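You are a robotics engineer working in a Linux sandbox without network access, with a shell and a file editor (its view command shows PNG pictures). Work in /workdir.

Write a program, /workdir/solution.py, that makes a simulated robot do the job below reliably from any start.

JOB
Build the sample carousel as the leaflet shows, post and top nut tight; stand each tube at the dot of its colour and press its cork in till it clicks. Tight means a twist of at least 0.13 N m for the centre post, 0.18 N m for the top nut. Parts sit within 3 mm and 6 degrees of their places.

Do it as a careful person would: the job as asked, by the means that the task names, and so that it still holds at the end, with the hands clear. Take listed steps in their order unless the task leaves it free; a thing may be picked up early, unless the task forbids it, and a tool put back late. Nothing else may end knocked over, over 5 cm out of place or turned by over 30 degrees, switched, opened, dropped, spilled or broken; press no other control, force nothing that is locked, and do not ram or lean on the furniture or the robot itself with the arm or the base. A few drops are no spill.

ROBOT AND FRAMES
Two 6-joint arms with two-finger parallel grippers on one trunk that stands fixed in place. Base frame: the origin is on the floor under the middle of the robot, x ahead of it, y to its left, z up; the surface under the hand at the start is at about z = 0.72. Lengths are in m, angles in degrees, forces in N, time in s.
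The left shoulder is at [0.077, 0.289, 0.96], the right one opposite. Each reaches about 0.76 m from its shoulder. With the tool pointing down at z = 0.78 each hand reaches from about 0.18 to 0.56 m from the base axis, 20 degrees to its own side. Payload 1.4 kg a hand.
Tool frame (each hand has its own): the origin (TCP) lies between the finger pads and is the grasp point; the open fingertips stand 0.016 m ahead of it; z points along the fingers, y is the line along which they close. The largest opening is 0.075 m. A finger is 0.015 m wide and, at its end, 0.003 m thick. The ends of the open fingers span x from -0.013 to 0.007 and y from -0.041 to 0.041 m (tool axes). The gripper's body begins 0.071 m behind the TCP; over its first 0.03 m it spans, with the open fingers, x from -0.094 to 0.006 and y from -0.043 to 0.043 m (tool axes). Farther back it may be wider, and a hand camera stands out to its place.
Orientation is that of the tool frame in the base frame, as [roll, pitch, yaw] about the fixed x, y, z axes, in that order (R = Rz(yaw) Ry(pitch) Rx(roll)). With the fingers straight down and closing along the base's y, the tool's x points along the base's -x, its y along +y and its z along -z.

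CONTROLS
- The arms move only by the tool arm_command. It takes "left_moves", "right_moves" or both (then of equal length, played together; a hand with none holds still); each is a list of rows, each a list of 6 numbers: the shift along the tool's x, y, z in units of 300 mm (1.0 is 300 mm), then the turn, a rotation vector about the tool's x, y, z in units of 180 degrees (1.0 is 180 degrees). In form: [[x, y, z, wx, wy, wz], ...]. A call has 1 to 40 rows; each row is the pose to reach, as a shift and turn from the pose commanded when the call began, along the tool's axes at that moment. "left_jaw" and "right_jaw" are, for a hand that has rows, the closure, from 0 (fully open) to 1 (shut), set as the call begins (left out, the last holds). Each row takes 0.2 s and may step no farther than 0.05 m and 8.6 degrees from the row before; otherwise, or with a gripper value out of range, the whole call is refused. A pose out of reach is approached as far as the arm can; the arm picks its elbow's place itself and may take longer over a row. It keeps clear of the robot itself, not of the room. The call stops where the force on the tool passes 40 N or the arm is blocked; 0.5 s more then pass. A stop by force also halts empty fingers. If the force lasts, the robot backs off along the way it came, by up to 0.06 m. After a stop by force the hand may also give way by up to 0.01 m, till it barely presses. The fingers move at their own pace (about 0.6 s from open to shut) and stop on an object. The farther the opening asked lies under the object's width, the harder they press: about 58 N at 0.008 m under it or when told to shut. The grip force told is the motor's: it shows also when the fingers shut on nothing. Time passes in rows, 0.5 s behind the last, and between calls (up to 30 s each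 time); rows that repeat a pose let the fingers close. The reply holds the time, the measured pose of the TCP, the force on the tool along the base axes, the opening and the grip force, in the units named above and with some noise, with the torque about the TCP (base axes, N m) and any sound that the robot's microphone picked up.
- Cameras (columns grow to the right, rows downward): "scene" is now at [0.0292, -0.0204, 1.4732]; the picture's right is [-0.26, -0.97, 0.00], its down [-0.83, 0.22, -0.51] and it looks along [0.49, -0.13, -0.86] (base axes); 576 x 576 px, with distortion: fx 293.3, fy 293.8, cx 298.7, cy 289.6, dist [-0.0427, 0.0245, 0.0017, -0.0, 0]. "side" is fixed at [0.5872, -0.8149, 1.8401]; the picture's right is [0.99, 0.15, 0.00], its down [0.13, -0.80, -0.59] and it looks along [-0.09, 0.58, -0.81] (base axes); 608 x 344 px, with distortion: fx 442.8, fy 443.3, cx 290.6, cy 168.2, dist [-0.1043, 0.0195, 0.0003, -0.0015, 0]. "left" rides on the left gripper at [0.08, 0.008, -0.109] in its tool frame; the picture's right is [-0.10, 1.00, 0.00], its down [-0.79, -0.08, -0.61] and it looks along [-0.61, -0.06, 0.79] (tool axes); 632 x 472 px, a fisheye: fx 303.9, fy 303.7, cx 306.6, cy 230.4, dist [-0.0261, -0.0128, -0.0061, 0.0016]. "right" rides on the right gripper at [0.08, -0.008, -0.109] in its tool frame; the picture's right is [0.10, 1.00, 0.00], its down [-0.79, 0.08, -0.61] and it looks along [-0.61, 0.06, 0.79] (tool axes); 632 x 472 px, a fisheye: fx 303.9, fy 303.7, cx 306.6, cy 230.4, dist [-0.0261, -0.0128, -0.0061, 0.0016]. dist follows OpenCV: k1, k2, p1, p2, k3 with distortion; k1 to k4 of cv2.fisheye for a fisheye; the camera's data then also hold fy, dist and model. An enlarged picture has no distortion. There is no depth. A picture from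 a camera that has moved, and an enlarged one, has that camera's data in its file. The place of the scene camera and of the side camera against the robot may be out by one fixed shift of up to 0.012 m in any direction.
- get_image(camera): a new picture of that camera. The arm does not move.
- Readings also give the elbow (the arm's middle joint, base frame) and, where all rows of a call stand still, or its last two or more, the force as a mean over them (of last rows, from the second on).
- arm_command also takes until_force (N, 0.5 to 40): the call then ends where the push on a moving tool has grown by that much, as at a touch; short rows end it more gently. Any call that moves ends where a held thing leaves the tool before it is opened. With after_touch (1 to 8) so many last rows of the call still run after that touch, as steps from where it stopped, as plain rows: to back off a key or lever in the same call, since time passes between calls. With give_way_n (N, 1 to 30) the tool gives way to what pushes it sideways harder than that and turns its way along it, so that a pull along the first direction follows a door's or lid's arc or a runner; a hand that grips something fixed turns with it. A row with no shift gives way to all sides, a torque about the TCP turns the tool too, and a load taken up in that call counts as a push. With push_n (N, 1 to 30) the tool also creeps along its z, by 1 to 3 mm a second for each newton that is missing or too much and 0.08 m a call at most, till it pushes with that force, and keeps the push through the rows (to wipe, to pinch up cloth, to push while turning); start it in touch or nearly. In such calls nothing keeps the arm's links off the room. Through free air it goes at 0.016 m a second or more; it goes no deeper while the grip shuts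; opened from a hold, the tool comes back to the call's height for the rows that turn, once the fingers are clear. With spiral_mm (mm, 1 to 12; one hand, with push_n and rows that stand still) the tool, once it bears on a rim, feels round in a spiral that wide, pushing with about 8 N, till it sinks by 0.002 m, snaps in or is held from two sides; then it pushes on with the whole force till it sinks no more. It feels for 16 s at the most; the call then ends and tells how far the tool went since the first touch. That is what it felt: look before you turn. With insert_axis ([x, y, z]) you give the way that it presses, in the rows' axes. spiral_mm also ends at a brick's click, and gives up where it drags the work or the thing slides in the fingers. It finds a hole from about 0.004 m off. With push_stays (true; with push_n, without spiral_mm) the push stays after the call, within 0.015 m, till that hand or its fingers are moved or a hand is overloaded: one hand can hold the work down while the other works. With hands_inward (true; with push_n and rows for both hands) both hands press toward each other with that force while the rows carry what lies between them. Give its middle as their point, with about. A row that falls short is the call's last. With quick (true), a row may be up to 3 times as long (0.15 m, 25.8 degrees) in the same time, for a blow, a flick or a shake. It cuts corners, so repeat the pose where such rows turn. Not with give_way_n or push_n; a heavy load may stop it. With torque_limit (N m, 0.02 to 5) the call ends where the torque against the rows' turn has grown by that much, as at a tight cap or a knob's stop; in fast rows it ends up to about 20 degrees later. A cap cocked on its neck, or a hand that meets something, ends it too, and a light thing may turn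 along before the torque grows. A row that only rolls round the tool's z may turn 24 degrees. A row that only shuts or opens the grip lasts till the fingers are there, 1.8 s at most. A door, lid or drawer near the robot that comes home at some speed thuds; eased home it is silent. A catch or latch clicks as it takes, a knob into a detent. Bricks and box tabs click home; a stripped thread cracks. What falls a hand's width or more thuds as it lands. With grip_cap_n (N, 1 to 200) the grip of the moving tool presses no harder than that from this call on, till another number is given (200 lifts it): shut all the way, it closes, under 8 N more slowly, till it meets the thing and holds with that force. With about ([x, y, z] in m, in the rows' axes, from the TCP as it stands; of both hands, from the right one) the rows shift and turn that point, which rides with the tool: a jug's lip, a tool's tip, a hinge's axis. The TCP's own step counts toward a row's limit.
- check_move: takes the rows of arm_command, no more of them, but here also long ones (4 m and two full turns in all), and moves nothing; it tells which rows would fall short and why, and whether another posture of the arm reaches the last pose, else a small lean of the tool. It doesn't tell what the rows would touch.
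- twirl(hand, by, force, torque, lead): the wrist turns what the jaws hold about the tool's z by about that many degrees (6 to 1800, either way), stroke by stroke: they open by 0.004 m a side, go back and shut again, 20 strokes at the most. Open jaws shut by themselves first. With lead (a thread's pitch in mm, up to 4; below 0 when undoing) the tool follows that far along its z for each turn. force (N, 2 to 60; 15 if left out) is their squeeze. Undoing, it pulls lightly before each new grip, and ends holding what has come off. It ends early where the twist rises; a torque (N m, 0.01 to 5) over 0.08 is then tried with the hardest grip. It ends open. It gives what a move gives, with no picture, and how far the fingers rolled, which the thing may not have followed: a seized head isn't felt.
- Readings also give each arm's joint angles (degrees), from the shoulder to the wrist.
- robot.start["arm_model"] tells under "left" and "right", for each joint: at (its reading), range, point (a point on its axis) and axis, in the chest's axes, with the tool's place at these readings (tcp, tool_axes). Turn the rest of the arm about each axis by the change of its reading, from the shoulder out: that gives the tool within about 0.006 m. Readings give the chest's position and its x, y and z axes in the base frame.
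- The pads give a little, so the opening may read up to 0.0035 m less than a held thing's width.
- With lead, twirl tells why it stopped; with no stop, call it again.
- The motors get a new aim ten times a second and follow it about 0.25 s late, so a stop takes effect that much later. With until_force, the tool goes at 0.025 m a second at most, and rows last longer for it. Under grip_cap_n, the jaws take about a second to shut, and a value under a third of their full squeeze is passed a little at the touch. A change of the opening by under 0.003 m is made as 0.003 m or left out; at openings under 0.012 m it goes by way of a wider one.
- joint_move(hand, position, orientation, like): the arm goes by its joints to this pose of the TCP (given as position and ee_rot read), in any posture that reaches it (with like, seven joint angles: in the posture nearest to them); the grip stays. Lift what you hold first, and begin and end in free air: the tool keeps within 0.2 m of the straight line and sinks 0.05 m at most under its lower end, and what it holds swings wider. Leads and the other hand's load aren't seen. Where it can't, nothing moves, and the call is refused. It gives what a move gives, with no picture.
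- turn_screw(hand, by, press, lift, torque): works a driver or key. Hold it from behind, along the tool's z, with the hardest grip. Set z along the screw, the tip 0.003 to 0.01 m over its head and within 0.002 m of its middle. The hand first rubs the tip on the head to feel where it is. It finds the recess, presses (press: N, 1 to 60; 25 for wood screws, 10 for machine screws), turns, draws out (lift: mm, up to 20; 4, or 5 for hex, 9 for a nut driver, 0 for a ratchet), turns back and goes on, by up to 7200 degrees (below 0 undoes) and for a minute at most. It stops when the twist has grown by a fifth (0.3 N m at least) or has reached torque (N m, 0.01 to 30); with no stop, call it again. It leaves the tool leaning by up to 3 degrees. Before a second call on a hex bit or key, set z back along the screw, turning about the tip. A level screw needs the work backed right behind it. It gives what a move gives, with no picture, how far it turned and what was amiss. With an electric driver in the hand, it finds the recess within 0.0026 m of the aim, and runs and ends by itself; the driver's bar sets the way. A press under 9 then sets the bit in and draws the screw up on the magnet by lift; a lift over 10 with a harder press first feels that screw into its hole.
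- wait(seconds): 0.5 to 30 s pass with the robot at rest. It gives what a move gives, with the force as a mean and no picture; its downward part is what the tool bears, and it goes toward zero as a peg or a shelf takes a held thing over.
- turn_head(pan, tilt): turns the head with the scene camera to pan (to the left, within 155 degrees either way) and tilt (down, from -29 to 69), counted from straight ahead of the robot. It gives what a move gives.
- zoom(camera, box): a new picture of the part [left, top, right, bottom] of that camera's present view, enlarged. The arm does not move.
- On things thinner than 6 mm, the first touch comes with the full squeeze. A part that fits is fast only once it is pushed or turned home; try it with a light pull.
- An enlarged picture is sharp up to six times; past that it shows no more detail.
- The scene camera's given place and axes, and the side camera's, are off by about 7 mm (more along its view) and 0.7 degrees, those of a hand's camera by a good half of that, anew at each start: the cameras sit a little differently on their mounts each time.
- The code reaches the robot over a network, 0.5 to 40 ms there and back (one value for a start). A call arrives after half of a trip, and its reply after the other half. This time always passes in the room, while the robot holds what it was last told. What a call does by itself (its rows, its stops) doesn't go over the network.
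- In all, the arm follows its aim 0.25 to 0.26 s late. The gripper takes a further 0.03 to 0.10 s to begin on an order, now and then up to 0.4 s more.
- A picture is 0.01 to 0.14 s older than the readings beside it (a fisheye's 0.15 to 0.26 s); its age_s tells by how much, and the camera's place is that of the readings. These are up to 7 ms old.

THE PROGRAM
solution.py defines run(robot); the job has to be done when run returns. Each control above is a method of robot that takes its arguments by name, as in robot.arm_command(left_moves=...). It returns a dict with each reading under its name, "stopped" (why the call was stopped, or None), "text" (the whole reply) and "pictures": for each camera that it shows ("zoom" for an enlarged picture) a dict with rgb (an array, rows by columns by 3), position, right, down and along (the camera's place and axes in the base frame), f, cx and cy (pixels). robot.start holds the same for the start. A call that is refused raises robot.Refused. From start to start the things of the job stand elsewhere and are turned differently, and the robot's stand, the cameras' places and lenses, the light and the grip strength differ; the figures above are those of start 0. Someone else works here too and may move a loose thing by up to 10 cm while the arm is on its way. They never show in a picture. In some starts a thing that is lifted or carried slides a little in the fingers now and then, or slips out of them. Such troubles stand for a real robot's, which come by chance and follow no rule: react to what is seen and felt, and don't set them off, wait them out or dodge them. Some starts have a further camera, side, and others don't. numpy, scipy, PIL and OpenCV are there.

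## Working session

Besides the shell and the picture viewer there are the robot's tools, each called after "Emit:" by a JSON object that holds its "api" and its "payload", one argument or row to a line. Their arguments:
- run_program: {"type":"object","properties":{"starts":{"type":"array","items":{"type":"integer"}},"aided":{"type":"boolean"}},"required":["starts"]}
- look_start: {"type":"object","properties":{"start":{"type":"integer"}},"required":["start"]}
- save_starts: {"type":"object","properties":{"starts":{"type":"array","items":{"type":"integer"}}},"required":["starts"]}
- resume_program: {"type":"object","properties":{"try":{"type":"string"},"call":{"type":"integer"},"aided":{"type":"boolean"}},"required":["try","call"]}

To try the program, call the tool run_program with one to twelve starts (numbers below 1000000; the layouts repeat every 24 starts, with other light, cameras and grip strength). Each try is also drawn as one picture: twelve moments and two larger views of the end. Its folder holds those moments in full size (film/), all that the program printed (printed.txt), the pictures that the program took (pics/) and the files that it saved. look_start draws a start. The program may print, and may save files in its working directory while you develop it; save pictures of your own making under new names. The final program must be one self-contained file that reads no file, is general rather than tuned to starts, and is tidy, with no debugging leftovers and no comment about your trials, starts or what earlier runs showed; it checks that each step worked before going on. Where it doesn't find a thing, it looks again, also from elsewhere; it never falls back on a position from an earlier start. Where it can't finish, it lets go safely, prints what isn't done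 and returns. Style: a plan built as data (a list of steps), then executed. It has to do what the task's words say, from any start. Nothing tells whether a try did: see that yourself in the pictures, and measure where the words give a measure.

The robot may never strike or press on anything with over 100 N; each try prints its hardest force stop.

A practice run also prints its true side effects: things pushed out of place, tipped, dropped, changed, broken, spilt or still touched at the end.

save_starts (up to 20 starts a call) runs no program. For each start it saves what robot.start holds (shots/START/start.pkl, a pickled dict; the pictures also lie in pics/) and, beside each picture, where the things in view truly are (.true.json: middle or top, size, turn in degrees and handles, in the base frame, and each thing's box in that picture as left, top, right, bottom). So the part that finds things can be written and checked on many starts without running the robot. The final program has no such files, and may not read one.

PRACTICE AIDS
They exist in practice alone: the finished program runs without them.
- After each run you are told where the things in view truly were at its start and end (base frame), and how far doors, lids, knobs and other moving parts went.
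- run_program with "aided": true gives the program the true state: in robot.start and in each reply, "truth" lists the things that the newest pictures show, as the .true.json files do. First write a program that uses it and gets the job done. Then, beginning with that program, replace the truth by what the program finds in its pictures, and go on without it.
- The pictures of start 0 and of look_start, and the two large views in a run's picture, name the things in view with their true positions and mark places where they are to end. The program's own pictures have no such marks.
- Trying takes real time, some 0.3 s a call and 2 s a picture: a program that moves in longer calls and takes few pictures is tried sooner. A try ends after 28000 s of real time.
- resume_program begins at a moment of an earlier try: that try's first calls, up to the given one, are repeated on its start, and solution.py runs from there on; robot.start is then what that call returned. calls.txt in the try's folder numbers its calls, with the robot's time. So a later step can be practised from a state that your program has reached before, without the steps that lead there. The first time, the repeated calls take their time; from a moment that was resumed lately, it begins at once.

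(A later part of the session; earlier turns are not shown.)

```bash
cd /workdir; cat src/00_head.py src/10_geometry.py src/20_arm.py
```

```text
"""Builds the sample carousel: post, disc, top nut, seven tubes, seven corks."""

import copy
import itertools
import math
from contextlib import suppress
from dataclasses import dataclass, replace
from functools import lru_cache, partial

import cv2
import numpy as np
from scipy.spatial.transform import Rotation


# ---------------------------------------------------------------------------
# Geometry
# ---------------------------------------------------------------------------

UP = np.array([0.0, 0.0, 1.0])


def unit(v):
    v = np.asarray(v, float)
    return v / np.maximum(np.linalg.norm(v, axis=-1, keepdims=True), 1e-12)


def length(v):
    return float(np.linalg.norm(v))


def wrap(angle, period=360.0):
    return (angle + period / 2) % period - period / 2


def heading(v):
    return math.degrees(math.atan2(v[1], v[0]))


def toward(azimuth):
    return np.array([math.cos(math.radians(azimuth)), math.sin(math.radians(azimuth)), 0.0])


def rotation(vector):
    return cv2.Rodrigues(np.asarray(vector, float))[0]


def rotvec(R):
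    return Rotation.from_matrix(R).as_rotvec()


def about(axis, degrees):
    return rotation(np.asarray(axis, float) * math.radians(degrees))


def frame(R=None, p=None):
    T = np.eye(4)
    if R is not None:
        T[:3, :3] = R
    if p is not None:
        T[:3, 3] = p
    return T


def inverse(T):
    return frame(T[:3, :3].T, -T[:3, :3].T @ T[:3, 3])


def carry(T, points):
    return np.asarray(points, float) @ T[:3, :3].T + T[:3, 3]


def shifted(T, offset):
    return frame(T[:3, :3], T[:3, 3] + offset)


def turned(T, R, pivot):
    """The pose T after a turn R about the point pivot."""
    return frame(R @ T[:3, :3], pivot + R @ (T[:3, 3] - pivot))


def nudge(twist):
    return frame(rotation(twist[3:]), twist[:3])


def twist_of(T):
    return np.r_[T[:3, 3], rotvec(T[:3, :3])]


def skew(v):
    return np.array([[0, -v[2], v[1]], [v[2], 0, -v[0]], [-v[1], v[0], 0.0]])


def adjoint(T):
    R = T[:3, :3]
    return np.block([[R, skew(T[:3, 3]) @ R], [np.zeros((3, 3)), R]])


def aligning(a, b):
    """The smallest turn that takes direction a to direction b."""
    axis = np.cross(a, b)
    return rotation(unit(axis) * math.atan2(length(axis), a @ b))


def gap(A, B):
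    """Distance in metres and angle in degrees between two poses."""
    twist = twist_of(inverse(A) @ B)
    return length(twist[:3]), math.degrees(length(twist[3:]))


def tool_axes(azimuth, lean, roll=0.0):
    """Fingers down, closing level, then leaned so that their tips point toward azimuth."""
    return about(UP, azimuth) @ about([0, 1, 0], -lean) @ np.diag([-1.0, 1, -1]) @ about(UP, roll)


def ring(radius, z=0.0, count=24, centre=(0, 0, 0)):
    a = np.arange(count) * 2 * np.pi / count
    return np.c_[radius * np.cos(a), radius * np.sin(a), np.full(count, z)] + centre


def best_of(options, enough):
    """The best of the (mark, thing) options, or the first whose mark is enough."""
    best = (-math.inf, None)
    for option in options:
        best = max(best, option, key=lambda either: either[0])
        if best[0] >= enough:
            break
    return best


def straight(A, B, step=0.035, turn=7.0):
    """Poses along the straight way from A to B, without A."""
    distance, angle = gap(A, B)
    count = max(1, math.ceil(max(distance / step, angle / turn)))
    spin = rotvec(A[:3, :3].T @ B[:3, :3])
    return [frame(A[:3, :3] @ rotation(spin * s), A[:3, 3] + (B[:3, 3] - A[:3, 3]) * s)
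            for s in np.arange(1, count + 1) / count]


# ---------------------------------------------------------------------------
# One arm: kinematics, its calibration, motion
# ---------------------------------------------------------------------------

SHOULDER_OUT, SHOULDER_UP, UPPER_ARM = 0.02, 0.0409, 0.264
FOREARM = np.array([0.245, 0.0, 0.06])
WRIST_LINK, ROLL_LINK = 0.074, 0.0353
FLANGE = frame([[0, 0, 1], [0, 1, 0], [-1, 0, 0]], [0.131, 0, -0.044])
JOINT_AXES = np.eye(3)[[2, 1, 1, 1, 2, 0]]
JOINT_TURNS = np.array([skew(axis) for axis in JOINT_AXES])
JOINT_STIFFNESS = np.array([80, 80, 80, 10, 10, 10])
ELBOW_STRAIGHT = math.degrees(math.atan2(FOREARM[2], FOREARM[0]))
FULL_OPENING = 0.075
MAX_ROWS = 40


class Trouble(Exception):
    """A step did not go as planned."""


class Stopped(Trouble):
    """The robot ended a move early."""


class Unseen(Trouble):
    """A picture does not show a thing where it was expected."""

    def __init__(self, thing):
        super().__init__(f"the {thing.kind} is not seen where it should be")
        self.thing = thing


class Hand:
    """An arm with its gripper and camera.

    Poses are true poses of the fingers in the room, unless they are called `read`:
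    those are what the motors report. The links' `flaws` and the camera's place `eye` convert between the two.
    """

    def __init__(self, robot, side):
        start = robot.start
        model = start["arm_model"][side]
        self.robot, self.side = robot, side
        self.sign = 1 if side == "left" else -1
        self.senses = np.array([-self.sign, 1, 1, 1, self.sign, -self.sign])
        self.root = np.add(start["chest position"], model["point"][0])
        self.bones = np.array([frame(p=p) for p in (self.root, [SHOULDER_OUT, 0, SHOULDER_UP], [0, 0, UPPER_ARM], FOREARM,
                                                    [WRIST_LINK, 0, 0], [ROLL_LINK, 0, 0])] + [FLANGE])
        self.limits = np.delete(np.array(model["range"], float), 2, axis=0)
        self.limits[2, 0] = ELBOW_STRAIGHT
        self.reply = start
        self.lens = View(start["pictures"][side], side)
        self.mount = inverse(self.read) @ self.lens.told
        self.eye = self.mount.copy()
        self.flaws = np.eye(4)
        self.aim, self.still = self.read, True
        self.load = self.load_pose = None
        self.clicked, self.goal, self.snags = False, self.read, []

    # Kinematics

    def links(self, joints, flaws=np.eye(4)):
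        """Frames of the six links and of the tool."""
        angles = np.radians((joints - [0, 0, 90, 0, 90, 0]) * self.senses)[:, None, None]
        steps = self.bones.copy()
        steps[:6, :3, :3] += np.sin(angles) * JOINT_TURNS + (1 - np.cos(angles)) * JOINT_TURNS @ JOINT_TURNS
        return list(itertools.accumulate(steps @ flaws, np.matmul))

    def joints(self, read):
        """Joint angles for a read pose; beyond reach the elbow comes out past straight."""
        R = read[:3, :3]
        wrist = read[:3, 3] - (FLANGE[0, 3] + ROLL_LINK) * R[:, 2] + FLANGE[2, 3] * R[:, 0] - self.root
        swing = math.atan2(wrist[1], wrist[0])
        R = rotation([0, 0, -swing]) @ R
        side = math.asin(min(1.0, max(-1.0, R[1, 2])))
        pitch = math.atan2(-R[2, 2], R[0, 2])
        out = math.hypot(wrist[0], wrist[1]) - SHOULDER_OUT - WRIST_LINK * math.cos(pitch)
        up = wrist[2] - SHOULDER_UP + WRIST_LINK * math.sin(pitch)
        span, fore = math.hypot(out, up), length(FOREARM)
        cosine = (UPPER_ARM ** 2 + span ** 2 - fore ** 2) / (2 * UPPER_ARM * span)
        upper = math.pi / 2 - math.atan2(up, out) - math.acos(min(1.0, cosine))
        lower = math.radians(ELBOW_STRAIGHT) - math.atan2(up - UPPER_ARM * math.cos(upper),
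                                                          out - UPPER_ARM * math.sin(upper))
        rest = (rotation([0, pitch, 0]) @ rotation([0, 0, side])).T @ R
        joints = np.degrees([-self.sign * swing, upper, lower - upper + math.pi / 2, pitch - lower,
                             math.pi / 2 + self.sign * side, -self.sign * math.atan2(rest[2, 1], rest[1, 1])])
        joints[2] -= 100 * max(0.0, span - UPPER_ARM - fore)
        joints[3] = wrap(joints[3])
        return joints

    def distortion(self, read):
        """The true tool frame, seen from the read one."""
        joints = self.joints(read)
        return inverse(self.links(joints)[-1]) @ self.links(joints, self.flaws)[-1] @ self.mount @ inverse(self.eye)

    def to_read(self, pose, rounds=2):
        read = pose
        for _ in range(rounds):
            read = pose @ inverse(self.distortion(read))
        return read

    def posture(self, pose):
        return self.joints(self.to_read(pose, 1))

    def pressing(self, read, push):
        """The aim beyond a read pose at which the soft joints press straight down with push newtons."""
        joints = self.joints(read)
        links = self.links(joints)
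        levers = np.array([np.cross(T[:3, :3] @ axis, links[-1][:3, 3] - T[:3, 3]) for T, axis in zip(links, JOINT_AXES)])
        bends = np.degrees(-push * levers[:, 2] * self.senses / JOINT_STIFFNESS)
        return read @ inverse(links[-1]) @ self.links(joints + bends)[-1]

    def slack(self, joints):
        """Degrees to the nearest joint limit; the elbow's count half, as its last ones add no reach."""
        room = np.minimum(joints - self.limits[:, 0], self.limits[:, 1] - joints)
        room[2] /= 2
        return float(room.min())

    def bearing(self, point):
        return heading(point - self.root)

    def snagged(self, pose):
        """From 0 up, how much a pose is like the goals on the way to which something went wrong."""
        return sum(math.exp(-(length((pose - snag)[:2, 3]) / 0.05) ** 2 - np.square(pose - snag)[:3, :3].sum() / 0.09)
                   for snag in self.snags)

    # Readings

    @property
    def read(self):
        R = Rotation.from_euler("xyz", self.reply[self.side + "_ee_rot"], degrees=True).as_matrix()
        return frame(R, self.reply[self.side + "_position"])

    @property
    def pose(self):
        return self.read @ self.distortion(self.read)

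    @property
    def opening(self):
        return self.reply[self.side + "_width"]

    @property
    def holds(self):
        return self.load is not None and self.opening > GRIPS[self.load.shape].width / 2

    @property
    def torque(self):
        return np.array(self.reply[self.side + "_torque"])

    # Motion

    def take(self, reply):
        """Notes a reply. After a stop the robot aims at where the tool is."""
        self.reply = reply
        self.clicked |= any(sound in str(reply.get("heard")) for sound in ("snap", "click"))
        if reply["stopped"]:
            self.anchor()
            raise Stopped(f"the {self.side} hand: {reply['stopped']}")

    def play(self, aims, opening=None, **options):
        """Runs on from the last aim through further ones."""
        if opening is not None:
            options[self.side + "_jaw"] = float(np.clip(1 - opening / FULL_OPENING, 0, 1))
        self.still = False
        for first in range(0, len(aims), MAX_ROWS):
            batch = aims[first:first + MAX_ROWS]
            rows = [twist_of(inverse(self.aim) @ T) / np.repeat([0.3, np.pi], 3) for T in batch]
            self.aim = batch[-1]
            self.take(self.robot.arm_command(**{self.side + "_moves": np.round(rows, 6).tolist()}, **options))

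    def anchor(self):
        """In free air: counts the aim from where the tool is, which cancels the arm's sag."""
        self.aim = self.read

    def follow(self, poses, push=0.0, step=0.01, turn=7.0, **options):
        """Moves straight through the poses, pressing down with push newtons."""
        self.goal = poses[-1]
        stops = [self.aim] + [self.pressing(self.to_read(pose), push) for pose in poses]
        self.play([T for A, B in zip(stops, stops[1:]) for T in straight(A, B, step, turn)], **options)

    def slide(self, pose, step=0.01):
        """A straight move that starts in free air."""
        self.anchor()
        self.follow([pose], step=step)

    def rise(self, height):
        """Straight up by a height, or as far as the arm reaches."""
        poses = [shifted(self.pose, z * UP) for z in np.linspace(0, height, 12)]
        reached = [pose for pose in poses if self.slack(self.posture(pose)) > 2]
        for _ in range(3 if reached else 0):
            self.slide(reached[-1])
            if self.pose[2, 3] > reached[-1][2, 3] - 0.008:
                break

    def settle(self, pose, tolerance=0.0008, tries=3):
        """Small corrections until friction lets the arm rest at the pose."""
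        for _ in range(tries):
            distance, angle = gap(self.pose, pose)
            if distance < tolerance and angle < tolerance * 1000:
                break
            self.slide(pose)

    def jaws(self, opening, **options):
        self.play([self.aim] * 3, opening, **options)

    def pause(self, seconds=0.5):
        self.take(self.robot.wait(seconds=seconds))

    def come_to_rest(self):
        """Pictures are older than their readings, so the arm has to have stood still for a while."""
        for _ in range(6):
            if self.still:
                break
            before = self.read
            self.pause()
            self.still = gap(before, self.read)[0] < 0.0015

    # Pictures

    def look(self, points=None):
        """A picture of the hand's camera, enlarged on the given points of the room if there are any."""
        self.come_to_rest()
        if points is None:
            picture = self.robot.get_image(camera=self.side)["pictures"][self.side]
        else:
            box = self.lens.box_around(carry(inverse(self.pose @ self.eye), points))
            picture = self.robot.zoom(camera=self.side, box=box)["pictures"]["zoom"]
        view = View(picture, self.side)
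        view.read, view.opening = view.told @ inverse(self.mount), self.opening
        self.locate(view)
        return view

    def locate(self, view):
        view.tool = view.read @ self.distortion(view.read)
        view.camera = view.tool @ self.eye
```

```bash
cd /workdir; cat src/40_world.py
```

```text
# ---------------------------------------------------------------------------
# What stands where, and ways for the hands that touch none of it
# ---------------------------------------------------------------------------

SHOULDER_PLATE = np.array([[-0.11, -0.425, 0.815], [0.145, 0.425, 0.85]])
BOARDS_BEHIND, BOARDS_TOP = 0.135, 0.995  # the leaflet and a second board lean away behind the base
OVER_ALL = TABLE + 0.16
GRAZE = 0.004  # heights are known so well that this much room above things is counted in addition


@dataclass(eq=False)
class Thing:
    kind: str
    shape: Shape
    pose: np.ndarray
    placed: bool = False
    examined: bool = False

    @property
    def place(self):
        return self.pose[:3, 3]

    @property
    def upright(self):
        return self.pose[2, 2] > 0.9

    def balls(self, pose):
        """Spheres (x, y, z, radius) that stand for the part when it is carried or lies."""
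        radius, height = self.shape.radius, self.shape.height
        if radius > height:
            return np.c_[carry(pose, np.r_[ring(radius - 0.003, 0.003, 20), [0.003 * UP]]), np.full(21, 0.003)]
        heights = np.linspace(radius, max(radius, height - radius), 5)
        return np.c_[carry(pose, heights[:, None] * UP), np.full(5, radius)]

    def posts(self):
        """Upright cylinders (x, y, radius, top) that enclose the part where it is."""
        if self.upright:
            return [(*self.place[:2], radius, self.place[2] + top) for radius, _, top in self.shape.drums()]
        return [(x, y, radius + 0.001, z + radius) for x, y, z, radius in self.balls(self.pose)]

    def overlaps(self, other):
        mine, theirs = np.array(self.posts()), np.array(other.posts())
        apart = np.linalg.norm(mine[:, None, :2] - theirs[:, :2], axis=2) - mine[:, 2:3] - theirs[:, 2]
        return apart.min() < -0.008


@lru_cache
def gripper_balls(opening):
    """Spheres (x, y, z, radius) in the tool's frame that stand for fingers, body, wrist and camera."""
    balls = [(x, y, -0.085, 0.02) for x in (-0.012, -0.044, -0.076) for y in (-0.028, 0, 0.028)]
    balls += [(x, y, -0.072, 0.016) for x in (-0.012, -0.044, -0.076) for y in (-0.072, -0.05, 0.05, 0.072)]
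    balls += [(-0.044, 0, -0.125, 0.038), (0.087, 0, -0.116, 0.02), (0.055, 0, -0.118, 0.01), (0.03, 0, -0.118, 0.01)]
    for z in (0.0145, 0.007, -0.001, -0.011, -0.024, -0.04, -0.06):
        radius = np.interp(z, FINGER_LENGTH, FINGER_THICKNESS) / 2
        for x in np.linspace(FINGER_FRONT - radius, np.interp(z, FINGER_LENGTH, FINGER_BACK) + radius, 4):
            balls += [(x, side * (opening / 2 + radius), z, radius) for side in (-1, 1)]
    return np.array(balls)


def arm_balls(links, pose, gripper):
    """Spheres that stand for forearm, wrist motors and gripper."""
    elbow, wrist, side, roll = (T[:3, 3] for T in links[2:6])
    centres = np.r_[np.linspace(elbow, wrist, 5)[2:], [side, roll, carry(links[4], 0.07 * UP)]]
    return np.r_[np.c_[centres, [0.042] * 5 + [0.038]], np.c_[carry(pose, gripper[:, :3]), gripper[:, 3]]]


def parking(hand):
    """The read pose in which a hand waits."""
    return frame(tool_axes(-15 * hand.sign, 0), [0.22, hand.sign * 0.26, 0.98])


def route(hand, A, B):
    """Poses from A to B, swinging round the shoulder, eased at both ends; without A."""
    def coordinates(T):
        bearing = hand.bearing(T[:3, 3])
        R = about(UP, -bearing) @ T[:3, :3] @ tool_axes(0, 0)
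        return np.r_[bearing, length((T[:3, 3] - hand.root)[:2]), T[2, 3],
                     Rotation.from_matrix(R).as_euler("ZYX", degrees=True)]

    def between(share):
        bearing, radius, z, *angles = a + share * (b - a)
        R = about(UP, bearing) @ Rotation.from_euler("ZYX", angles, degrees=True).as_matrix() @ tool_axes(0, 0)
        return frame(R, np.r_[(hand.root + radius * toward(bearing))[:2], z])

    if max(gap(A, B)) < 1e-4:
        return []
    a, b = coordinates(A), coordinates(B)
    shares = np.linspace(0, 1, 9)
    coarse = [between(share) for share in shares]
    swings = np.abs(np.diff([hand.joints(pose) for pose in coarse], axis=0)).max(1).clip(0, 30)
    rows = np.cumsum([0] + [max(*np.divide(gap(P, Q), (0.04, 7.5)), swing / 10, 1e-3)
                            for P, Q, swing in zip(coarse, coarse[1:], swings)])
    pace = np.r_[0.5, np.ones(math.ceil(rows[-1]) - 1), 0.5]
    return [between(share) for share in np.interp(np.cumsum(pace) / pace.sum(), rows / rows[-1], shares)]


def overpasses(start, goal):
    """Corners for ways straight up, across and straight down, ever higher."""
    for height in np.arange(min(start[2, 3], goal[2, 3]), max(start[2, 3], goal[2, 3], 0.96) + 0.03, 0.025):
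        yield [shifted(T, max(0.0, height - T[2, 3]) * UP) for T in (start, goal)]


def detours(hand, start, goal):
    """Corners for ways that swerve at random."""
    chance = np.random.default_rng(0)
    for _ in range(200):
        A, B = (shifted(T, chance.uniform([-0.08, -0.08, 0], [0.05, 0.08, 0.15]) * chance.random()) for T in (start, goal))
        across = route(hand, A, B)
        middle = shifted(across[len(across) // 2], chance.uniform([-0.12, -0.1, -0.03], [0.1, 0.1, 0.14]))
        yield [A, turned(middle, about(UP, chance.uniform(-30, 30)), middle[:3, 3]), B]


class World:
    """The things on the table and the two hands, of which one is parked while the other works."""

    def __init__(self, hands):
        self.hands = hands
        self.parked_balls = {hand: arm_balls(hand.links(hand.joints(parking(hand))), parking(hand),
                                             gripper_balls(FULL_OPENING)) for hand in hands}
        self.things = []
        self.may_lie, self.misses = {"post"}, []
        self.clutter, self.bare = np.zeros((0, 4)), np.zeros((0, 2))
        self.floor, self.outermost, self.boards = OVER_ALL, np.zeros((0, 4)), None
        self.directions = ring(1.0, 0, 8)[:, :2]
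        self.extent = 0.6 * self.directions[:, 0] + 0.28 * np.abs(self.directions[:, 1])

    def resting(self, *ignore):
        held = [hand.load for hand in self.hands]
        return [thing for thing in self.things if thing not in ignore and thing not in held]

    def loose(self, kind):
        return [thing for thing in self.things if thing.kind == kind and not thing.placed]

    def get(self, kind):
        for thing in self.things:
            if thing.kind == kind:
                return thing
        raise Trouble(f"the {kind} is not to be seen")

    def fence(self, table_yaw):
        """Takes the parts' outline, along the table's edges, as the limit beyond which unknown things may stand."""
        self.outermost = np.r_[self.outermost, [post for thing in self.things for post in thing.posts()]]
        self.directions = (ring(1.0, 0, 8) @ about(UP, table_yaw).T)[:, :2]
        self.extent = (self.outermost[:, :2] @ self.directions.T + self.outermost[:, 2:3]).max(0) + [0, 0.04] * 4
        self.floor = TABLE
        if self.boards is None:
            base = self.directions @ self.get("base").place[:2]
            behind = np.argmin(self.extent - base)
            self.boards = self.directions[behind], base[behind] + BOARDS_BEHIND

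    def apart(self, balls, ignore=()):
        """Each sphere's distance from the things on the table."""
        posts = np.array([post for thing in self.resting(*ignore) for post in thing.posts()] + list(self.clutter))
        posts = posts.reshape(-1, 4)
        aside = np.linalg.norm(balls[:, None, :2] - posts[:, :2], axis=2) - posts[:, 2]
        above = balls[:, 2:3] - posts[:, 3] + GRAZE
        distances = np.hypot(aside.clip(0), above.clip(0)) + np.maximum(aside, above).clip(None, 0)
        return distances.min(1, initial=1.0) - balls[:, 3]

    def room(self, balls, ignore=()):
        """Each sphere's distance from the table, the things on it, the boards and the fence."""
        centres, radii = balls[:, :3], balls[:, 3]
        leeway = np.interp(centres[:, 2] - TABLE, [0.02, 0.08, 0.3, 0.34], [0.025, 0.06, 0.06, 0.09])
        shoulders = np.max([self.directions @ hand.root[:2] for hand in self.hands], axis=0)
        limits = np.maximum(self.extent + leeway[:, None], shoulders + 0.08)
        distances = [centres[:, 2] - self.floor + GRAZE, (limits - centres[:, :2] @ self.directions.T).min(1)]
        if self.boards:
            behind, limit = self.boards
            distances.append(np.hypot((limit - centres[:, :2] @ behind).clip(0), (centres[:, 2] - BOARDS_TOP).clip(0)))
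        return np.minimum(np.min(distances, axis=0) - radii, self.apart(balls, ignore))

    def own_room(self, hand, balls, links):
        """The spheres' room from the robot itself, beyond what it insists on. It reckons that by its readings."""
        centres, others = balls[:, :3], self.parked_balls[self.other(hand)]
        shoulder, elbow = links[1][:3, 3], links[2][:3, 3]
        upper_arm = np.r_[np.linspace(hand.root - 0.06 * UP, shoulder, 5), np.linspace(shoulder, elbow, 10)]
        distances = [np.linalg.norm(centres - centres.clip(*SHOULDER_PLATE), axis=1) - 0.018,
                     np.linalg.norm(centres[:, None] - upper_arm, axis=2).min(1) - 0.032,
                     (np.linalg.norm(centres[:, None] - others[:, :3], axis=2) - others[:, 3]).min(1) - 0.027]
        return np.min(distances - balls[:, 3])

    def clearance(self, hand, poses, opening, ignore=(), with_load=False, postures=None):
        """The least room that the arm has at any of the poses; negative if one is out of reach."""
        gripper, all_balls, least = gripper_balls(opening), [], math.inf
        for pose, joints in zip(poses, postures or map(hand.posture, poses)):
            if hand.slack(joints) < 3:
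                return -1.0
            balls, links = arm_balls(hand.links(joints, hand.flaws), pose, gripper), hand.links(joints)
            if with_load and hand.load:
                balls = np.r_[balls, hand.load.balls(pose @ hand.load_pose)]
            as_read = np.c_[carry(links[-1] @ inverse(pose), balls[:, :3]), balls[:, 3]]
            least = min(least, self.own_room(hand, as_read, links))
            all_balls.append(balls)
        return float(min(least, self.room(np.concatenate(all_balls), ignore).min()))

    def other(self, hand):
        return self.hands[self.hands[0] is hand]

    def way(self, hand, goal, opening):
        """Poses that lead to the goal as directly as is well clear of everything; or None."""
        start = hand.pose
        room = partial(self.clearance, hand, opening=opening, with_load=True)
        needs = [min(0.002, room([T]) - 0.002) for T in (start, goal)]

        def ways(all_corners):
            for corners in all_corners:
                if room(corners) > 0:
                    up, *legs, down = (route(hand, A, B) for A, B in zip([start] + corners, corners + [goal]))
                    across = sum(legs, [])
                    clear = room(corners[:1] + across)
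                    if clear > 0 and all(room(leg) > need for leg, need in zip((up, down), needs) if leg):
                        yield clear - 0.0001 * len(up + down), up + across + down or [goal]

        best = best_of(ways(overpasses(start, goal)), 0.014)
        return best_of(itertools.chain([best], ways(detours(hand, start, goal))), 0.006)[1]

    def move(self, hand, goal, opening=None):
        hand.goal = goal
        for _ in range(3):
            poses = self.way(hand, goal, hand.opening if opening is None else opening)
            if poses is None:
                raise Trouble(f"no free way for the {hand.side} hand")
            hand.anchor()
            hand.play([hand.to_read(pose) for pose in poses], opening)
            hand.come_to_rest()
            distance, angle = gap(hand.pose, goal)
            if distance < 0.015 and angle < 4:
                return
        raise Trouble(f"the {hand.side} hand does not get where it should")

    def park(self, hand):
        if gap(hand.read, parking(hand))[0] > 0.02:
            self.move(hand, parking(hand) @ hand.distortion(parking(hand)))

    def travel(self, hand, goal, opening=None):
        self.park(self.other(hand))
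        self.move(hand, goal, opening)


def viewpoint(hand, target, axes, distance, off_axis=12.0):
    """The tool's pose from which its camera sees the target at a distance, off_axis degrees from the fingers' way."""
    sight = axes @ about([0, 1, 0], -off_axis) @ UP
    return frame(axes, target - distance * sight - axes @ hand.eye[:3, 3])
```

```bash
cd /workdir; cat src/60_handling.py src/70_assembly.py src/80_plan.py
```

```text
# ---------------------------------------------------------------------------
# Choosing grips
# ---------------------------------------------------------------------------

LEANS = (0, 8, 16, 24, 32, 40, 48, 56, 60, 64, 68, 72, 76, 84, 92, 100, 110, 120,
         -8, -16, -24, -32, -44, -52, -60, -68, -76, -84, -92, -100, -110, -120)
WORKING_LEANS = (0, 8, 16, 24, 32, 40)
GOOD_HOLD = 15


@dataclass(frozen=True)
class Grip:
    """A point of the pads, `ahead` of the TCP, meets the part's axis at `height`, where the part is `width` wide."""

    height: float
    ahead: float
    width: float
    force: float

    @property
    def opening(self):
        return self.width + 0.011

    def pose(self, part, azimuth, lean):
        """The tool's pose on a part; azimuth and lean count in the part's frame."""
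        axes = tool_axes(azimuth, lean)
        return part @ frame(axes, self.height * UP - self.ahead * axes[:, 2])


GRIPS = {POST: Grip(0.040, 0.009, 0.022, 40), DISC: Grip(0.015, 0.009, 0.021, 40), NUT: Grip(0.0235, 0.005, 0.030, 34),
         TUBE: Grip(0.079, 0.009, 0.025, 30), CORK: Grip(0.019, 0.005, 0.030, 40)}


@dataclass(frozen=True)
class Hold:
    hand: Hand
    lean: float
    azimuth: float
    mark: float


def headroom(shape):
    """How far over a grip the fingertips are well clear of the part."""
    return shape.height - GRIPS[shape].height + 0.03


def comfort(world, hand, thing, pose, lift=0.0):
    """A mark for a tool pose on a part, from the room around it and in the joints; -inf if it will not do."""
    if pose[2, 2] > -0.3 or hand.slack(hand.joints(pose)) < -5:
        return -math.inf
    poses = [pose, shifted(pose, max(lift, headroom(thing.shape)) * UP)]
    postures = [hand.posture(at) for at in poses]
    slack = min(map(hand.slack, postures))
    room = world.clearance(hand, poses, GRIPS[thing.shape].opening, [thing], postures=postures) if slack > 4 else 0.0
    if room < 0.003:
        return -math.inf
    joints = postures[0]
    wrist_play = math.exp(-((180 - joints[1:4].sum()) / 8) ** 2)  # a wrist that hangs straight down is loose
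    return (min(room, 0.012) * 1000 + min(slack, 15) / 2 - abs(joints[5]) / 30 + 12 * (-pose[2, 2] - 1)
            - 3 * wrist_play - 10 * hand.snagged(pose))


def best_hold(world, hand, thing, pose, lean, lift=0.0):
    """The best way for a hand to hold a part that is at a pose, with a given lean."""
    azimuths = heading(-pose[2]) + np.arange(0, 360, 10)
    marks = [comfort(world, hand, thing, GRIPS[thing.shape].pose(pose, azimuth, lean), lift) for azimuth in azimuths]
    return Hold(hand, lean, azimuths[np.argmax(marks)], max(marks))


class Station:
    """A pose at which a part is taken or left."""

    def __init__(self, world, thing, pose, leans=LEANS, lift=0.0):
        self.world, self.pose, self.leans = world, pose, leans
        self.hold = lru_cache(None)(lambda hand, lean: best_hold(world, hand, thing, pose, lean, lift))

    def link(self, other):
        """A good hold here that also serves at the other station, with the worse of both marks."""
        best = Hold(None, 0, 0, -math.inf)
        for lean, hand in itertools.product(self.leans, self.world.hands):
            if best.mark < GOOD_HOLD and lean in other.leans:
                hold = self.hold(hand, lean)
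                if hold.mark > best.mark and other.hold(hand, lean).mark > best.mark:
                    best = replace(hold, mark=min(hold.mark, other.hold(hand, lean).mark))
        return best


def free_spots(world, thing):
    """Places on the bare table with room for the part, the roomiest first."""
    points = np.c_[world.bare, np.full(len(world.bare), TABLE + 0.02)]
    room = world.apart(np.c_[points, np.zeros(len(points))], [thing]) - thing.shape.radius
    spots = []
    for i in np.argsort(-room):
        if room[i] > 0.014 and all(length(points[i] - spot) > 0.03 for spot in spots):
            spots.append(points[i])
    return spots


def next_move(world, thing, seat):
    """How to take a part, and the station to which: its seat, or else one from which it gets there in two or three."""
    here = Station(world, thing, thing.pose)
    direct = here.link(seat)
    if direct.mark > 4:
        return direct, seat
    kind, spots = KINDS[thing.kind], free_spots(world, thing)
    standing = [Station(world, thing, resting_poses(kind, spot)[0]) for spot in spots]

    def onward(start):
        marks = ((min(start.link(then).mark, seat.link(then).mark), then) for then in standing if seat.link(then).hand)
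        return best_of(marks, 9)

    def options():
        yield direct.mark + 3, seat
        yield onward(here)
        for spot in () if thing.upright else spots[:9]:
            for pose in resting_poses(kind, spot, 30)[1:]:
                via = Station(world, thing, pose)
                if world.apart(thing.balls(pose), [thing]).min() > 0.015 and here.link(via).hand:
                    yield min(here.link(via).mark, onward(via)[0]) - 2, via

    mark, station = best_of(options(), min(4.0, here.link(here).mark - 2))
    if mark == -math.inf:
        raise Trouble(f"no grip takes the {thing.kind} toward its place")
    return here.link(station), station


# ---------------------------------------------------------------------------
# Taking a part, and putting it down
# ---------------------------------------------------------------------------

def load_pose(hand):
    return hand.pose @ hand.load_pose


def lean_on_load(hand):
    return math.degrees(math.atan2(-hand.load_pose[0, 2], -hand.load_pose[2, 2]))


def carrying(hand, goal, azimuth):
    """The tool's pose in which the load has its foot at the goal and stands along its axis."""
    axes = tool_axes(azimuth, lean_on_load(hand))
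    axes = aligning(axes @ hand.load_pose[:3, 2], UP) @ axes
    return goal @ frame(axes, -axes @ hand.load_pose[:3, 3])


def see_load(hand):
    """Measures how the load sits in the fingers, where it may have slid or swung."""
    shape, held = hand.load.shape, hand.load_pose
    view = hand.look(np.r_[shape.hull(load_pose(hand), 0.006), shape.hull(shifted(load_pose(hand), -0.015 * UP))])
    if not hand.holds:
        raise Trouble(f"the {hand.load.kind} has slipped out of the fingers")
    down, pivot = -view.tool[2, :3] * [1, 0, 1], GRIPS[shape].ahead * UP
    guesses = [view.tool @ turned(shifted(held, slide * down), about([0, 1, 0], swing), pivot)
               for swing in (0, -7, 7, -14, 14) for slide in (0, -0.004, 0.004, 0.008, 0.012, 0.016, 0.02)]
    doubt = [0.002] * 3 + [0.03, 0.03, 0.05 if shape is DISC else 1e-6]
    pose, share = sight(shape, guesses, view, 0.004, lambda _: doubt)
    if share < 0.25:
        raise Unseen(hand.load)
    hand.load_pose = inverse(view.tool) @ pose


def reach_down(hand, pose):
    """Lowers the open fingers from over a part to their grip on it."""
    hand.anchor()
    hand.follow([shifted(pose, (hand.pose[2, 3] - pose[2, 3] - 0.008) * UP), shifted(pose, 0.006 * UP)])
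    if gap(hand.pose, hand.goal)[0] > 0.011:
        raise Trouble(f"something holds the {hand.side} hand back")
    hand.slide(pose, 0.003)
    hand.settle(pose, 0.0015)


def close_on(hand, thing):
    grip = GRIPS[thing.shape]
    hand.jaws(0, grip_cap_n=grip.force)
    if not -0.004 < hand.opening - grip.width < 0.002:
        raise Trouble(f"the fingers missed the {thing.kind}")


def let_go(hand):
    """Opens the fingers and takes them straight up off the part."""
    thing, hand.load = hand.load, None
    hand.jaws(GRIPS[thing.shape].opening)
    hand.rise(headroom(thing.shape))


def lift_clear(world, hand, least=0.0):
    """Raises the hand straight up until its load is clear of what it stood in; else leaves the load there."""
    def room(height):
        return world.apart(hand.load.balls(shifted(load_pose(hand), height * UP))).min()

    start, thing = hand.pose, hand.load
    with suppress(Stopped):
        hand.rise(next((height for height in np.arange(least, 0.1, 0.01) if room(height - 0.012) > 0.003), 0.1))
    if room(0) < 0.001:
        if hand.holds:
            hand.slide(start, 0.005)
        thing.pose = load_pose(hand)
        let_go(hand)
        raise Trouble(f"the {thing.kind} does not come free")


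def pick(world, thing, hold):
    """Takes a part and lifts it; False if a closer look shows that the hold does not serve."""
    hand, grip = hold.hand, GRIPS[thing.shape]
    world.travel(hand, shifted(grip.pose(thing.pose, hold.azimuth, hold.lean), headroom(thing.shape) * UP), grip.opening)
    seen = recognise(world, thing, [thing.pose], hand)
    if comfort(world, hand, thing, grip.pose(thing.pose, hold.azimuth, hold.lean)) == -math.inf:
        return False
    reach_down(hand, grip.pose(seen, hold.azimuth, hold.lean))
    close_on(hand, thing)
    hand.load, hand.load_pose, hand.clicked = thing, inverse(hand.pose) @ seen, False
    lift_clear(world, hand, 0.04)
    see_load(hand)
    return True


def put_down(world, hand, goal, azimuth):
    """Leaves the load on the table."""
    world.travel(hand, shifted(carrying(hand, goal, azimuth), 0.03 * UP))
    with suppress(Unseen):
        see_load(hand)
    pose = carrying(hand, goal, azimuth)
    hand.slide(shifted(pose, 0.01 * UP))
    hand.anchor()
    hand.follow([pose], 4.5, 0.004)
    hand.follow([shifted(pose, (hand.pose[2, 3] - pose[2, 3]) * UP)], 1)
    left = load_pose(hand)
    hand.load.pose = frame(aligning(left[:3, 2], goal[:3, 2]) @ left[:3, :3], np.r_[left[:2, 3], goal[2, 3]])
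    let_go(hand)


def set_aside(world, hand):
    """Puts the load down wherever there is room, standing if that can be."""
    lift_clear(world, hand, 0.01)
    thing = hand.load
    poses = [pose for spot in free_spots(world, thing)[:10] for pose in resting_poses(KINDS[thing.kind], spot, 45)]
    options = [(best_hold(world, hand, thing, pose, lean_on_load(hand)), pose) for pose in poses]
    for hold, pose in sorted(options, key=lambda option: -option[0].mark - 20 * option[1][2, 2])[:5]:
        if world.way(hand, shifted(carrying(hand, pose, hold.azimuth), 0.03 * UP), hand.opening):
            return put_down(world, hand, pose, hold.azimuth)
    raise Trouble(f"there is no room to put the {thing.kind} down")


def relay(world, thing, hold, station):
    if pick(world, thing, hold):
        put_down(world, hold.hand, station.pose, station.hold(hold.hand, hold.lean).azimuth)


def fetch(world, thing, seat, lift):
    """Takes a part in a grip that serves at its seat, by way of other places if need be; tells the hold there."""
    if thing.kind in world.may_lie and not thing.examined:
        examine(world, thing)
    for _ in range(6):
        final = Station(world, thing, seat, WORKING_LEANS, lift)
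        hold, station = next_move(world, thing, final)
        if station is not final:
            relay(world, thing, hold, station)
        elif pick(world, thing, hold):
            return final.hold(hold.hand, hold.lean)
    raise Trouble(f"the {thing.kind} does not get to its place")


def hemmed_in(world, cork, pose):
    """Whether a cork at a pose would be hard to take once the tubes stand in the carousel."""
    later = copy.copy(world)
    later.things = [thing for thing in world.things if thing.shape is CORK]
    later.things.append(Thing("carousel", FINISHED_CAROUSEL, world.get("base").pose))
    station = Station(later, cork, pose)
    return station.link(station).mark < 6


def make_room(world):
    """Moves the corks that the finished carousel would hem in to roomier places."""
    for cork in world.loose("cork"):
        if hemmed_in(world, cork, cork.pose):
            here = Station(world, cork, cork.pose)
            stations = (Station(world, cork, resting_poses(KINDS["cork"], spot)[0]) for spot in free_spots(world, cork))
            _, station = best_of(((here.link(there).mark, there) for there in stations
                                  if not hemmed_in(world, cork, there.pose)), 9)
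            if station:
                relay(world, cork, here.link(station), station)


# ---------------------------------------------------------------------------
# Fitting the parts together
# ---------------------------------------------------------------------------

PROBES = [np.zeros(3)] * 3 + list(ring(0.0015, 0, 4))
SCREW_PUSH = 12
CORK_PUSHES = (16, 20, 23, 26, 29, 32)


@dataclass(frozen=True)
class Seat:
    """Where a part belongs on another one.

    `catches` are the heights over the seat at which its foot has to find a hole or a stud, from the top down;
    `rest` is the most by which it may stay over the seat when it has found them all.
    """

    on: str
    place: tuple
    catches: tuple
    rest: float

    def pose(self, world):
        return world.get(self.on).pose @ frame(p=self.place)

    def has(self, world, pose):
        offset = carry(inverse(self.pose(world)), pose[:3, 3])
        return offset[2] < self.rest and length(offset[:2]) < 0.005


SEATS = {"post": Seat("base", (0, 0, 0.0206), (0.0114,), 0.006),
         "disc": Seat("base", (0, 0, 0.0706), (0.027,), 0.003),
         "nut": Seat("base", (0, 0, 0.0886), (0.009,), 0.007),
         **{f"{colour} tube": Seat("base", tuple(place), (0.0666, 0.01), 0.005)
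            for colour, place in zip(COLOURS, ring(POCKET_CIRCLE, 0.01, 7))}}


def cork_seat(tube):
    return Seat(tube, (0, 0, 0.083), (0.012,), 0.006)


def see_on_carousel(world, hand, view, thing, guess, heights=(0.0,)):
    """The pose of a part, held or not, that is at one of several heights over a guess."""
    others = world.resting(thing) if thing is hand.load else in_the_way(world, hand, view, thing)
    doubt = [0.001, 0.001, 0.002, 0.015, 0.015, 0.05 if thing.shape is DISC else 1e-6]
    pose, share = sight(thing.shape, [shifted(guess, z * UP) for z in heights], view, 0.003, lambda _: doubt, others)
    if share < 0.25:
        raise Unseen(thing)
    return pose


def see_placed(world, thing, hand):
    view = see_carousel(world, hand)
    thing.pose = see_on_carousel(world, hand, view, thing, thing.pose, (0, -0.002, -0.004))


def work_in(hand, seat, azimuth, catch, guide=None):
    """Takes the load's foot past a height over its seat at which it may catch, and tries around if it does.

    A load that passes through a hole at the height `guide` is swung about it.
    """
    def go(height, push):
        foot = height * UP + correction
        axes = None if guide is None else aligning(UP, unit(guide * UP - foot))
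        hand.follow([carrying(hand, seat @ frame(axes, foot), azimuth)], push, 0.004)
        return carry(inverse(seat), load_pose(hand)[:3, 3])

    correction = np.zeros(3)
    for probe in PROBES:
        go(catch + 0.004, 0)
        offset = go(catch - 0.007, 2)
        if offset[2] < catch - 0.0035:
            return True
        go(catch + 0.011, 0)
        correction = ((correction + probe - offset) * [1, 1, 0]).clip(-0.003, 0.003)
    return False


def holes_over_pockets(world, hand, seat, lift):
    """The best of the azimuths at which the held disc's holes are over the base's pockets."""
    azimuths = np.arange(7) * 360 / 7 - heading((inverse(seat) @ carrying(hand, seat, 0) @ hand.load_pose)[:3, 0])
    return max(azimuths, key=lambda azimuth: comfort(world, hand, hand.load, carrying(hand, seat, azimuth), lift))


def bring_home(world, thing, seat):
    """Fetches a part and lowers it into its seat; tells the hand, which still holds it, and its azimuth."""
    lift = seat.catches[0] + 0.024
    hold = fetch(world, thing, seat.pose(world), lift)
    hand, azimuth = hold.hand, hold.azimuth
    for _ in range(4):
        if thing.shape is DISC:
            azimuth = holes_over_pockets(world, hand, seat.pose(world), lift)
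        world.travel(hand, shifted(carrying(hand, seat.pose(world), azimuth), lift * UP))
        see_load(hand)
        view = see_carousel(world, hand)
        if thing.shape is CORK:
            tube = world.get(seat.on)
            with suppress(Unseen):
                tube.pose = see_on_carousel(world, hand, view, tube, tube.pose)
        goal = seat.pose(world)
        if thing.shape is DISC:
            azimuth -= wrap(heading((inverse(goal) @ carrying(hand, goal, azimuth) @ hand.load_pose)[:3, 0]), 360 / 7)
        hand.slide(shifted(carrying(hand, goal, azimuth), (lift - 0.012) * UP), 0.005)
        hand.anchor()
        if all(work_in(hand, goal, azimuth, catch, guide) for catch, guide in zip(seat.catches, (None,) + seat.catches)):
            hand.follow([carrying(hand, goal, azimuth)], 3, 0.005)
            pose = load_pose(hand)
            with suppress(Unseen):
                pose = see_on_carousel(world, hand, see_carousel(world, hand), thing, pose, (0, -0.004, 0.004, -0.008, 0.008))
            if seat.has(world, pose):
                thing.pose, hand.load_pose = pose, inverse(hand.pose) @ pose
                return hand, azimuth
        hand.follow([shifted(carrying(hand, goal, azimuth), lift * UP)])
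    raise Trouble(f"the {thing.kind} does not go in")


def set_in_place(world, kind):
    """Stands a part in its seat, lets go, and looks whether it sits there."""
    thing, seat = world.get(kind), SEATS[kind]
    for _ in range(3):
        hands = vantages(world, carry(seat.pose(world), thing.shape.height / 2 * UP))
        if not seat.has(world, thing.pose):
            hand, azimuth = bring_home(world, thing, seat)
            thing.placed = True
            hand.follow([carrying(hand, frame(seat.pose(world)[:3, :3], thing.place), azimuth)], 0)
            let_go(hand)
            hands = itertools.chain([hand], hands)
        thing.placed = True
        try:
            first_sight(hands, partial(see_placed, world, thing))
        except Unseen as unseen:
            thing.placed = thing.examined = unseen.thing is not thing
            raise
        thing.placed = seat.has(world, thing.pose)
        if thing.placed:
            return
    raise Trouble(f"the {kind} does not stay in its place")


def press_cork(world, tube):
    """Presses a cork into a tube, harder and harder until it clicks."""
    corks, seat = world.loose("cork"), cork_seat(tube)
    if any(thing.placed and thing.shape is CORK and seat.has(world, thing.pose) for thing in world.things):
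        return
    if not corks:
        raise Trouble("no further cork is to be seen")
    cork = max(corks, key=lambda thing: length(thing.place - world.get("base").place))
    hand, azimuth = bring_home(world, cork, seat)
    pose = carrying(hand, seat.pose(world), azimuth)
    for push in CORK_PUSHES:
        if hand.holds and not hand.clicked:
            with suppress(Stopped):
                hand.follow([pose], push, 0.008)
                hand.pause()
    cork.pose, cork.placed = seat.pose(world), hand.clicked
    hand.follow([pose], 0)
    if not cork.placed:
        raise Trouble(f"the cork of the {tube} does not click")
    let_go(hand)


def longest_stroke(world, thing):
    """Hand and tool poses of the longest clockwise turn that a hand can give a standing part."""
    options = []
    for hand, lean in itertools.product(world.hands, WORKING_LEANS[1:]):
        azimuths = hand.bearing(thing.place) + np.arange(100, -101, -10)
        poses = [GRIPS[thing.shape].pose(frame(p=thing.place), azimuth, lean) for azimuth in azimuths]
        for good, run in itertools.groupby(poses, lambda pose: comfort(world, hand, thing, pose) > 5):
            run = list(run)
            if good and len(run) > 3:
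                options.append((10 * len(run) - 2 * lean, hand, [shifted(pose, -thing.place) for pose in run]))
    if not options:
        raise Trouble(f"no hand can turn the {thing.kind}")
    return max(options, key=lambda option: option[0])[1:]


def turn_once(hand, thing, arc, twist):
    """One stroke along the poses of an arc, pressing down so that the base stays; True if it met the twist."""
    close_on(hand, thing)
    hand.follow(arc[:1], SCREW_PUSH)
    at, resisted = 0, 0
    while at < len(arc) - 1 and resisted < 2:
        ahead = arc[at + 1:at + (2 if resisted else 4)]
        hand.follow(ahead, SCREW_PUSH, turn=5.1)
        at += len(ahead)
        resisted = resisted + 1 if hand.torque[2] > twist else 0
    hand.follow([arc[at]], 0)
    hand.jaws(GRIPS[thing.shape].opening)
    if resisted < 2:
        hand.follow(arc[at - 1::-1], step=0.03, turn=8.4)
    return resisted == 2


def tighten(world, kind, twist):
    """Screws a part down in strokes until it sits on its seat and resists with more than the twist."""
    thing, seat = world.get(kind), SEATS[kind]
    hand, arc = longest_stroke(world, thing)
    hover, tight = headroom(thing.shape) * UP, False
    for _ in range(14):
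        world.travel(hand, shifted(arc[0], thing.place + hover), GRIPS[thing.shape].opening)
        see_placed(world, thing, hand)
        if tight and thing.place[2] - seat.pose(world)[2, 3] < 0.001:
            return
        poses = [shifted(pose, np.r_[seat.pose(world)[:2, 3], thing.place[2]]) for pose in arc]
        reach_down(hand, poses[0])
        tight = any(turn_once(hand, thing, poses, twist) for _ in range(4))
        hand.rise(hover[2])
    raise Trouble(f"the {kind} does not get tight")


# ---------------------------------------------------------------------------
# The plan
# ---------------------------------------------------------------------------

PATIENCE = 8  # failures in a row


@dataclass(frozen=True)
class Step:
    """Steps of one stage may be done in any order."""

    stage: int
    text: str
    part: str
    action: callable


TUBES = [f"{colour} tube" for colour in COLOURS]
PLAN = [Step(0, "find the parts", "base", get_to_know),
        Step(1, "make room around the base", "cork", make_room),
        Step(2, "stand the post on the base's stud", "post", partial(set_in_place, kind="post")),
        Step(3, "tighten the post", "post", partial(tighten, kind="post", twist=0.24)),
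        Step(4, "slide the disc onto the post", "disc", partial(set_in_place, kind="disc")),
        Step(5, "set the top nut on the post", "nut", partial(set_in_place, kind="nut")),
        Step(6, "tighten the top nut", "nut", partial(tighten, kind="nut", twist=0.28)),
        *[Step(7, f"stand the {tube} at its dot", tube, partial(set_in_place, kind=tube)) for tube in TUBES],
        *[Step(8, f"press a cork into the {tube}", "cork", partial(press_cork, tube=tube)) for tube in TUBES]]


def next_step(world, steps, failures):
    """Of the earliest stage, the step whose part is nearest; one that keeps failing lets the others go first."""
    def distance(step):
        return min((length(thing.place - hand.root) for thing in world.loose(step.part) for hand in world.hands), default=0)

    return min(steps, key=lambda step: (step.stage, failures[step] // 2, distance(step)))


def withdraw(world, hand):
    """Parks a hand, empty and open: what it still holds stays in its seat or goes onto the table."""
    if hand.load is None and gap(hand.read, parking(hand))[0] < 0.02:
        return
    with suppress(Stopped):
        hand.pause()
    if hand.holds and not hand.load.placed:
        set_aside(world, hand)
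    if hand.load and not hand.load.placed:
        world.things.remove(hand.load)
    hand.load = None
    hand.jaws(max(hand.opening + 0.008, 0.036))
    hand.rise(max(0.0, OVER_ALL - hand.pose[2, 3]))
    world.park(hand)


def recover(world, step, attempt):
    """After a failed step: frees the hands and looks at the whole table again."""
    world.may_lie.add(step.part)
    for hand in world.hands:
        withdraw(world, hand)
    if world.things:
        look_again(world, (0.0, 0.05, -0.04)[attempt % 3])


def execute(world, plan, troubles):
    """Works off a plan, and tells the steps that are not done."""
    steps, failures = list(plan), dict.fromkeys(plan, 0)
    step, in_a_row = None, 0
    while steps and in_a_row < PATIENCE:
        try:
            if in_a_row:
                recover(world, step, sum(failures.values()))
            step = next_step(world, steps, failures)
            step.action(world)
        except troubles as trouble:
            print(f"trouble with '{step.text}': {trouble}")
            failures[step] += 1
            in_a_row += 1
            for hand in world.hands:
                hand.snags.append(hand.goal)
        else:
            print("done:", step.text)
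            steps.remove(step)
            in_a_row = 0
    return steps


def run(robot):
    world, troubles = World([Hand(robot, side) for side in ("left", "right")]), (Trouble, robot.Refused)
    undone = execute(world, PLAN, troubles)
    for hand in world.hands:
        try:
            withdraw(world, hand)
        except troubles as trouble:
            print(f"the {hand.side} hand stays where it is: {trouble}")
    for step in undone:
        print("not done:", step.text)
```

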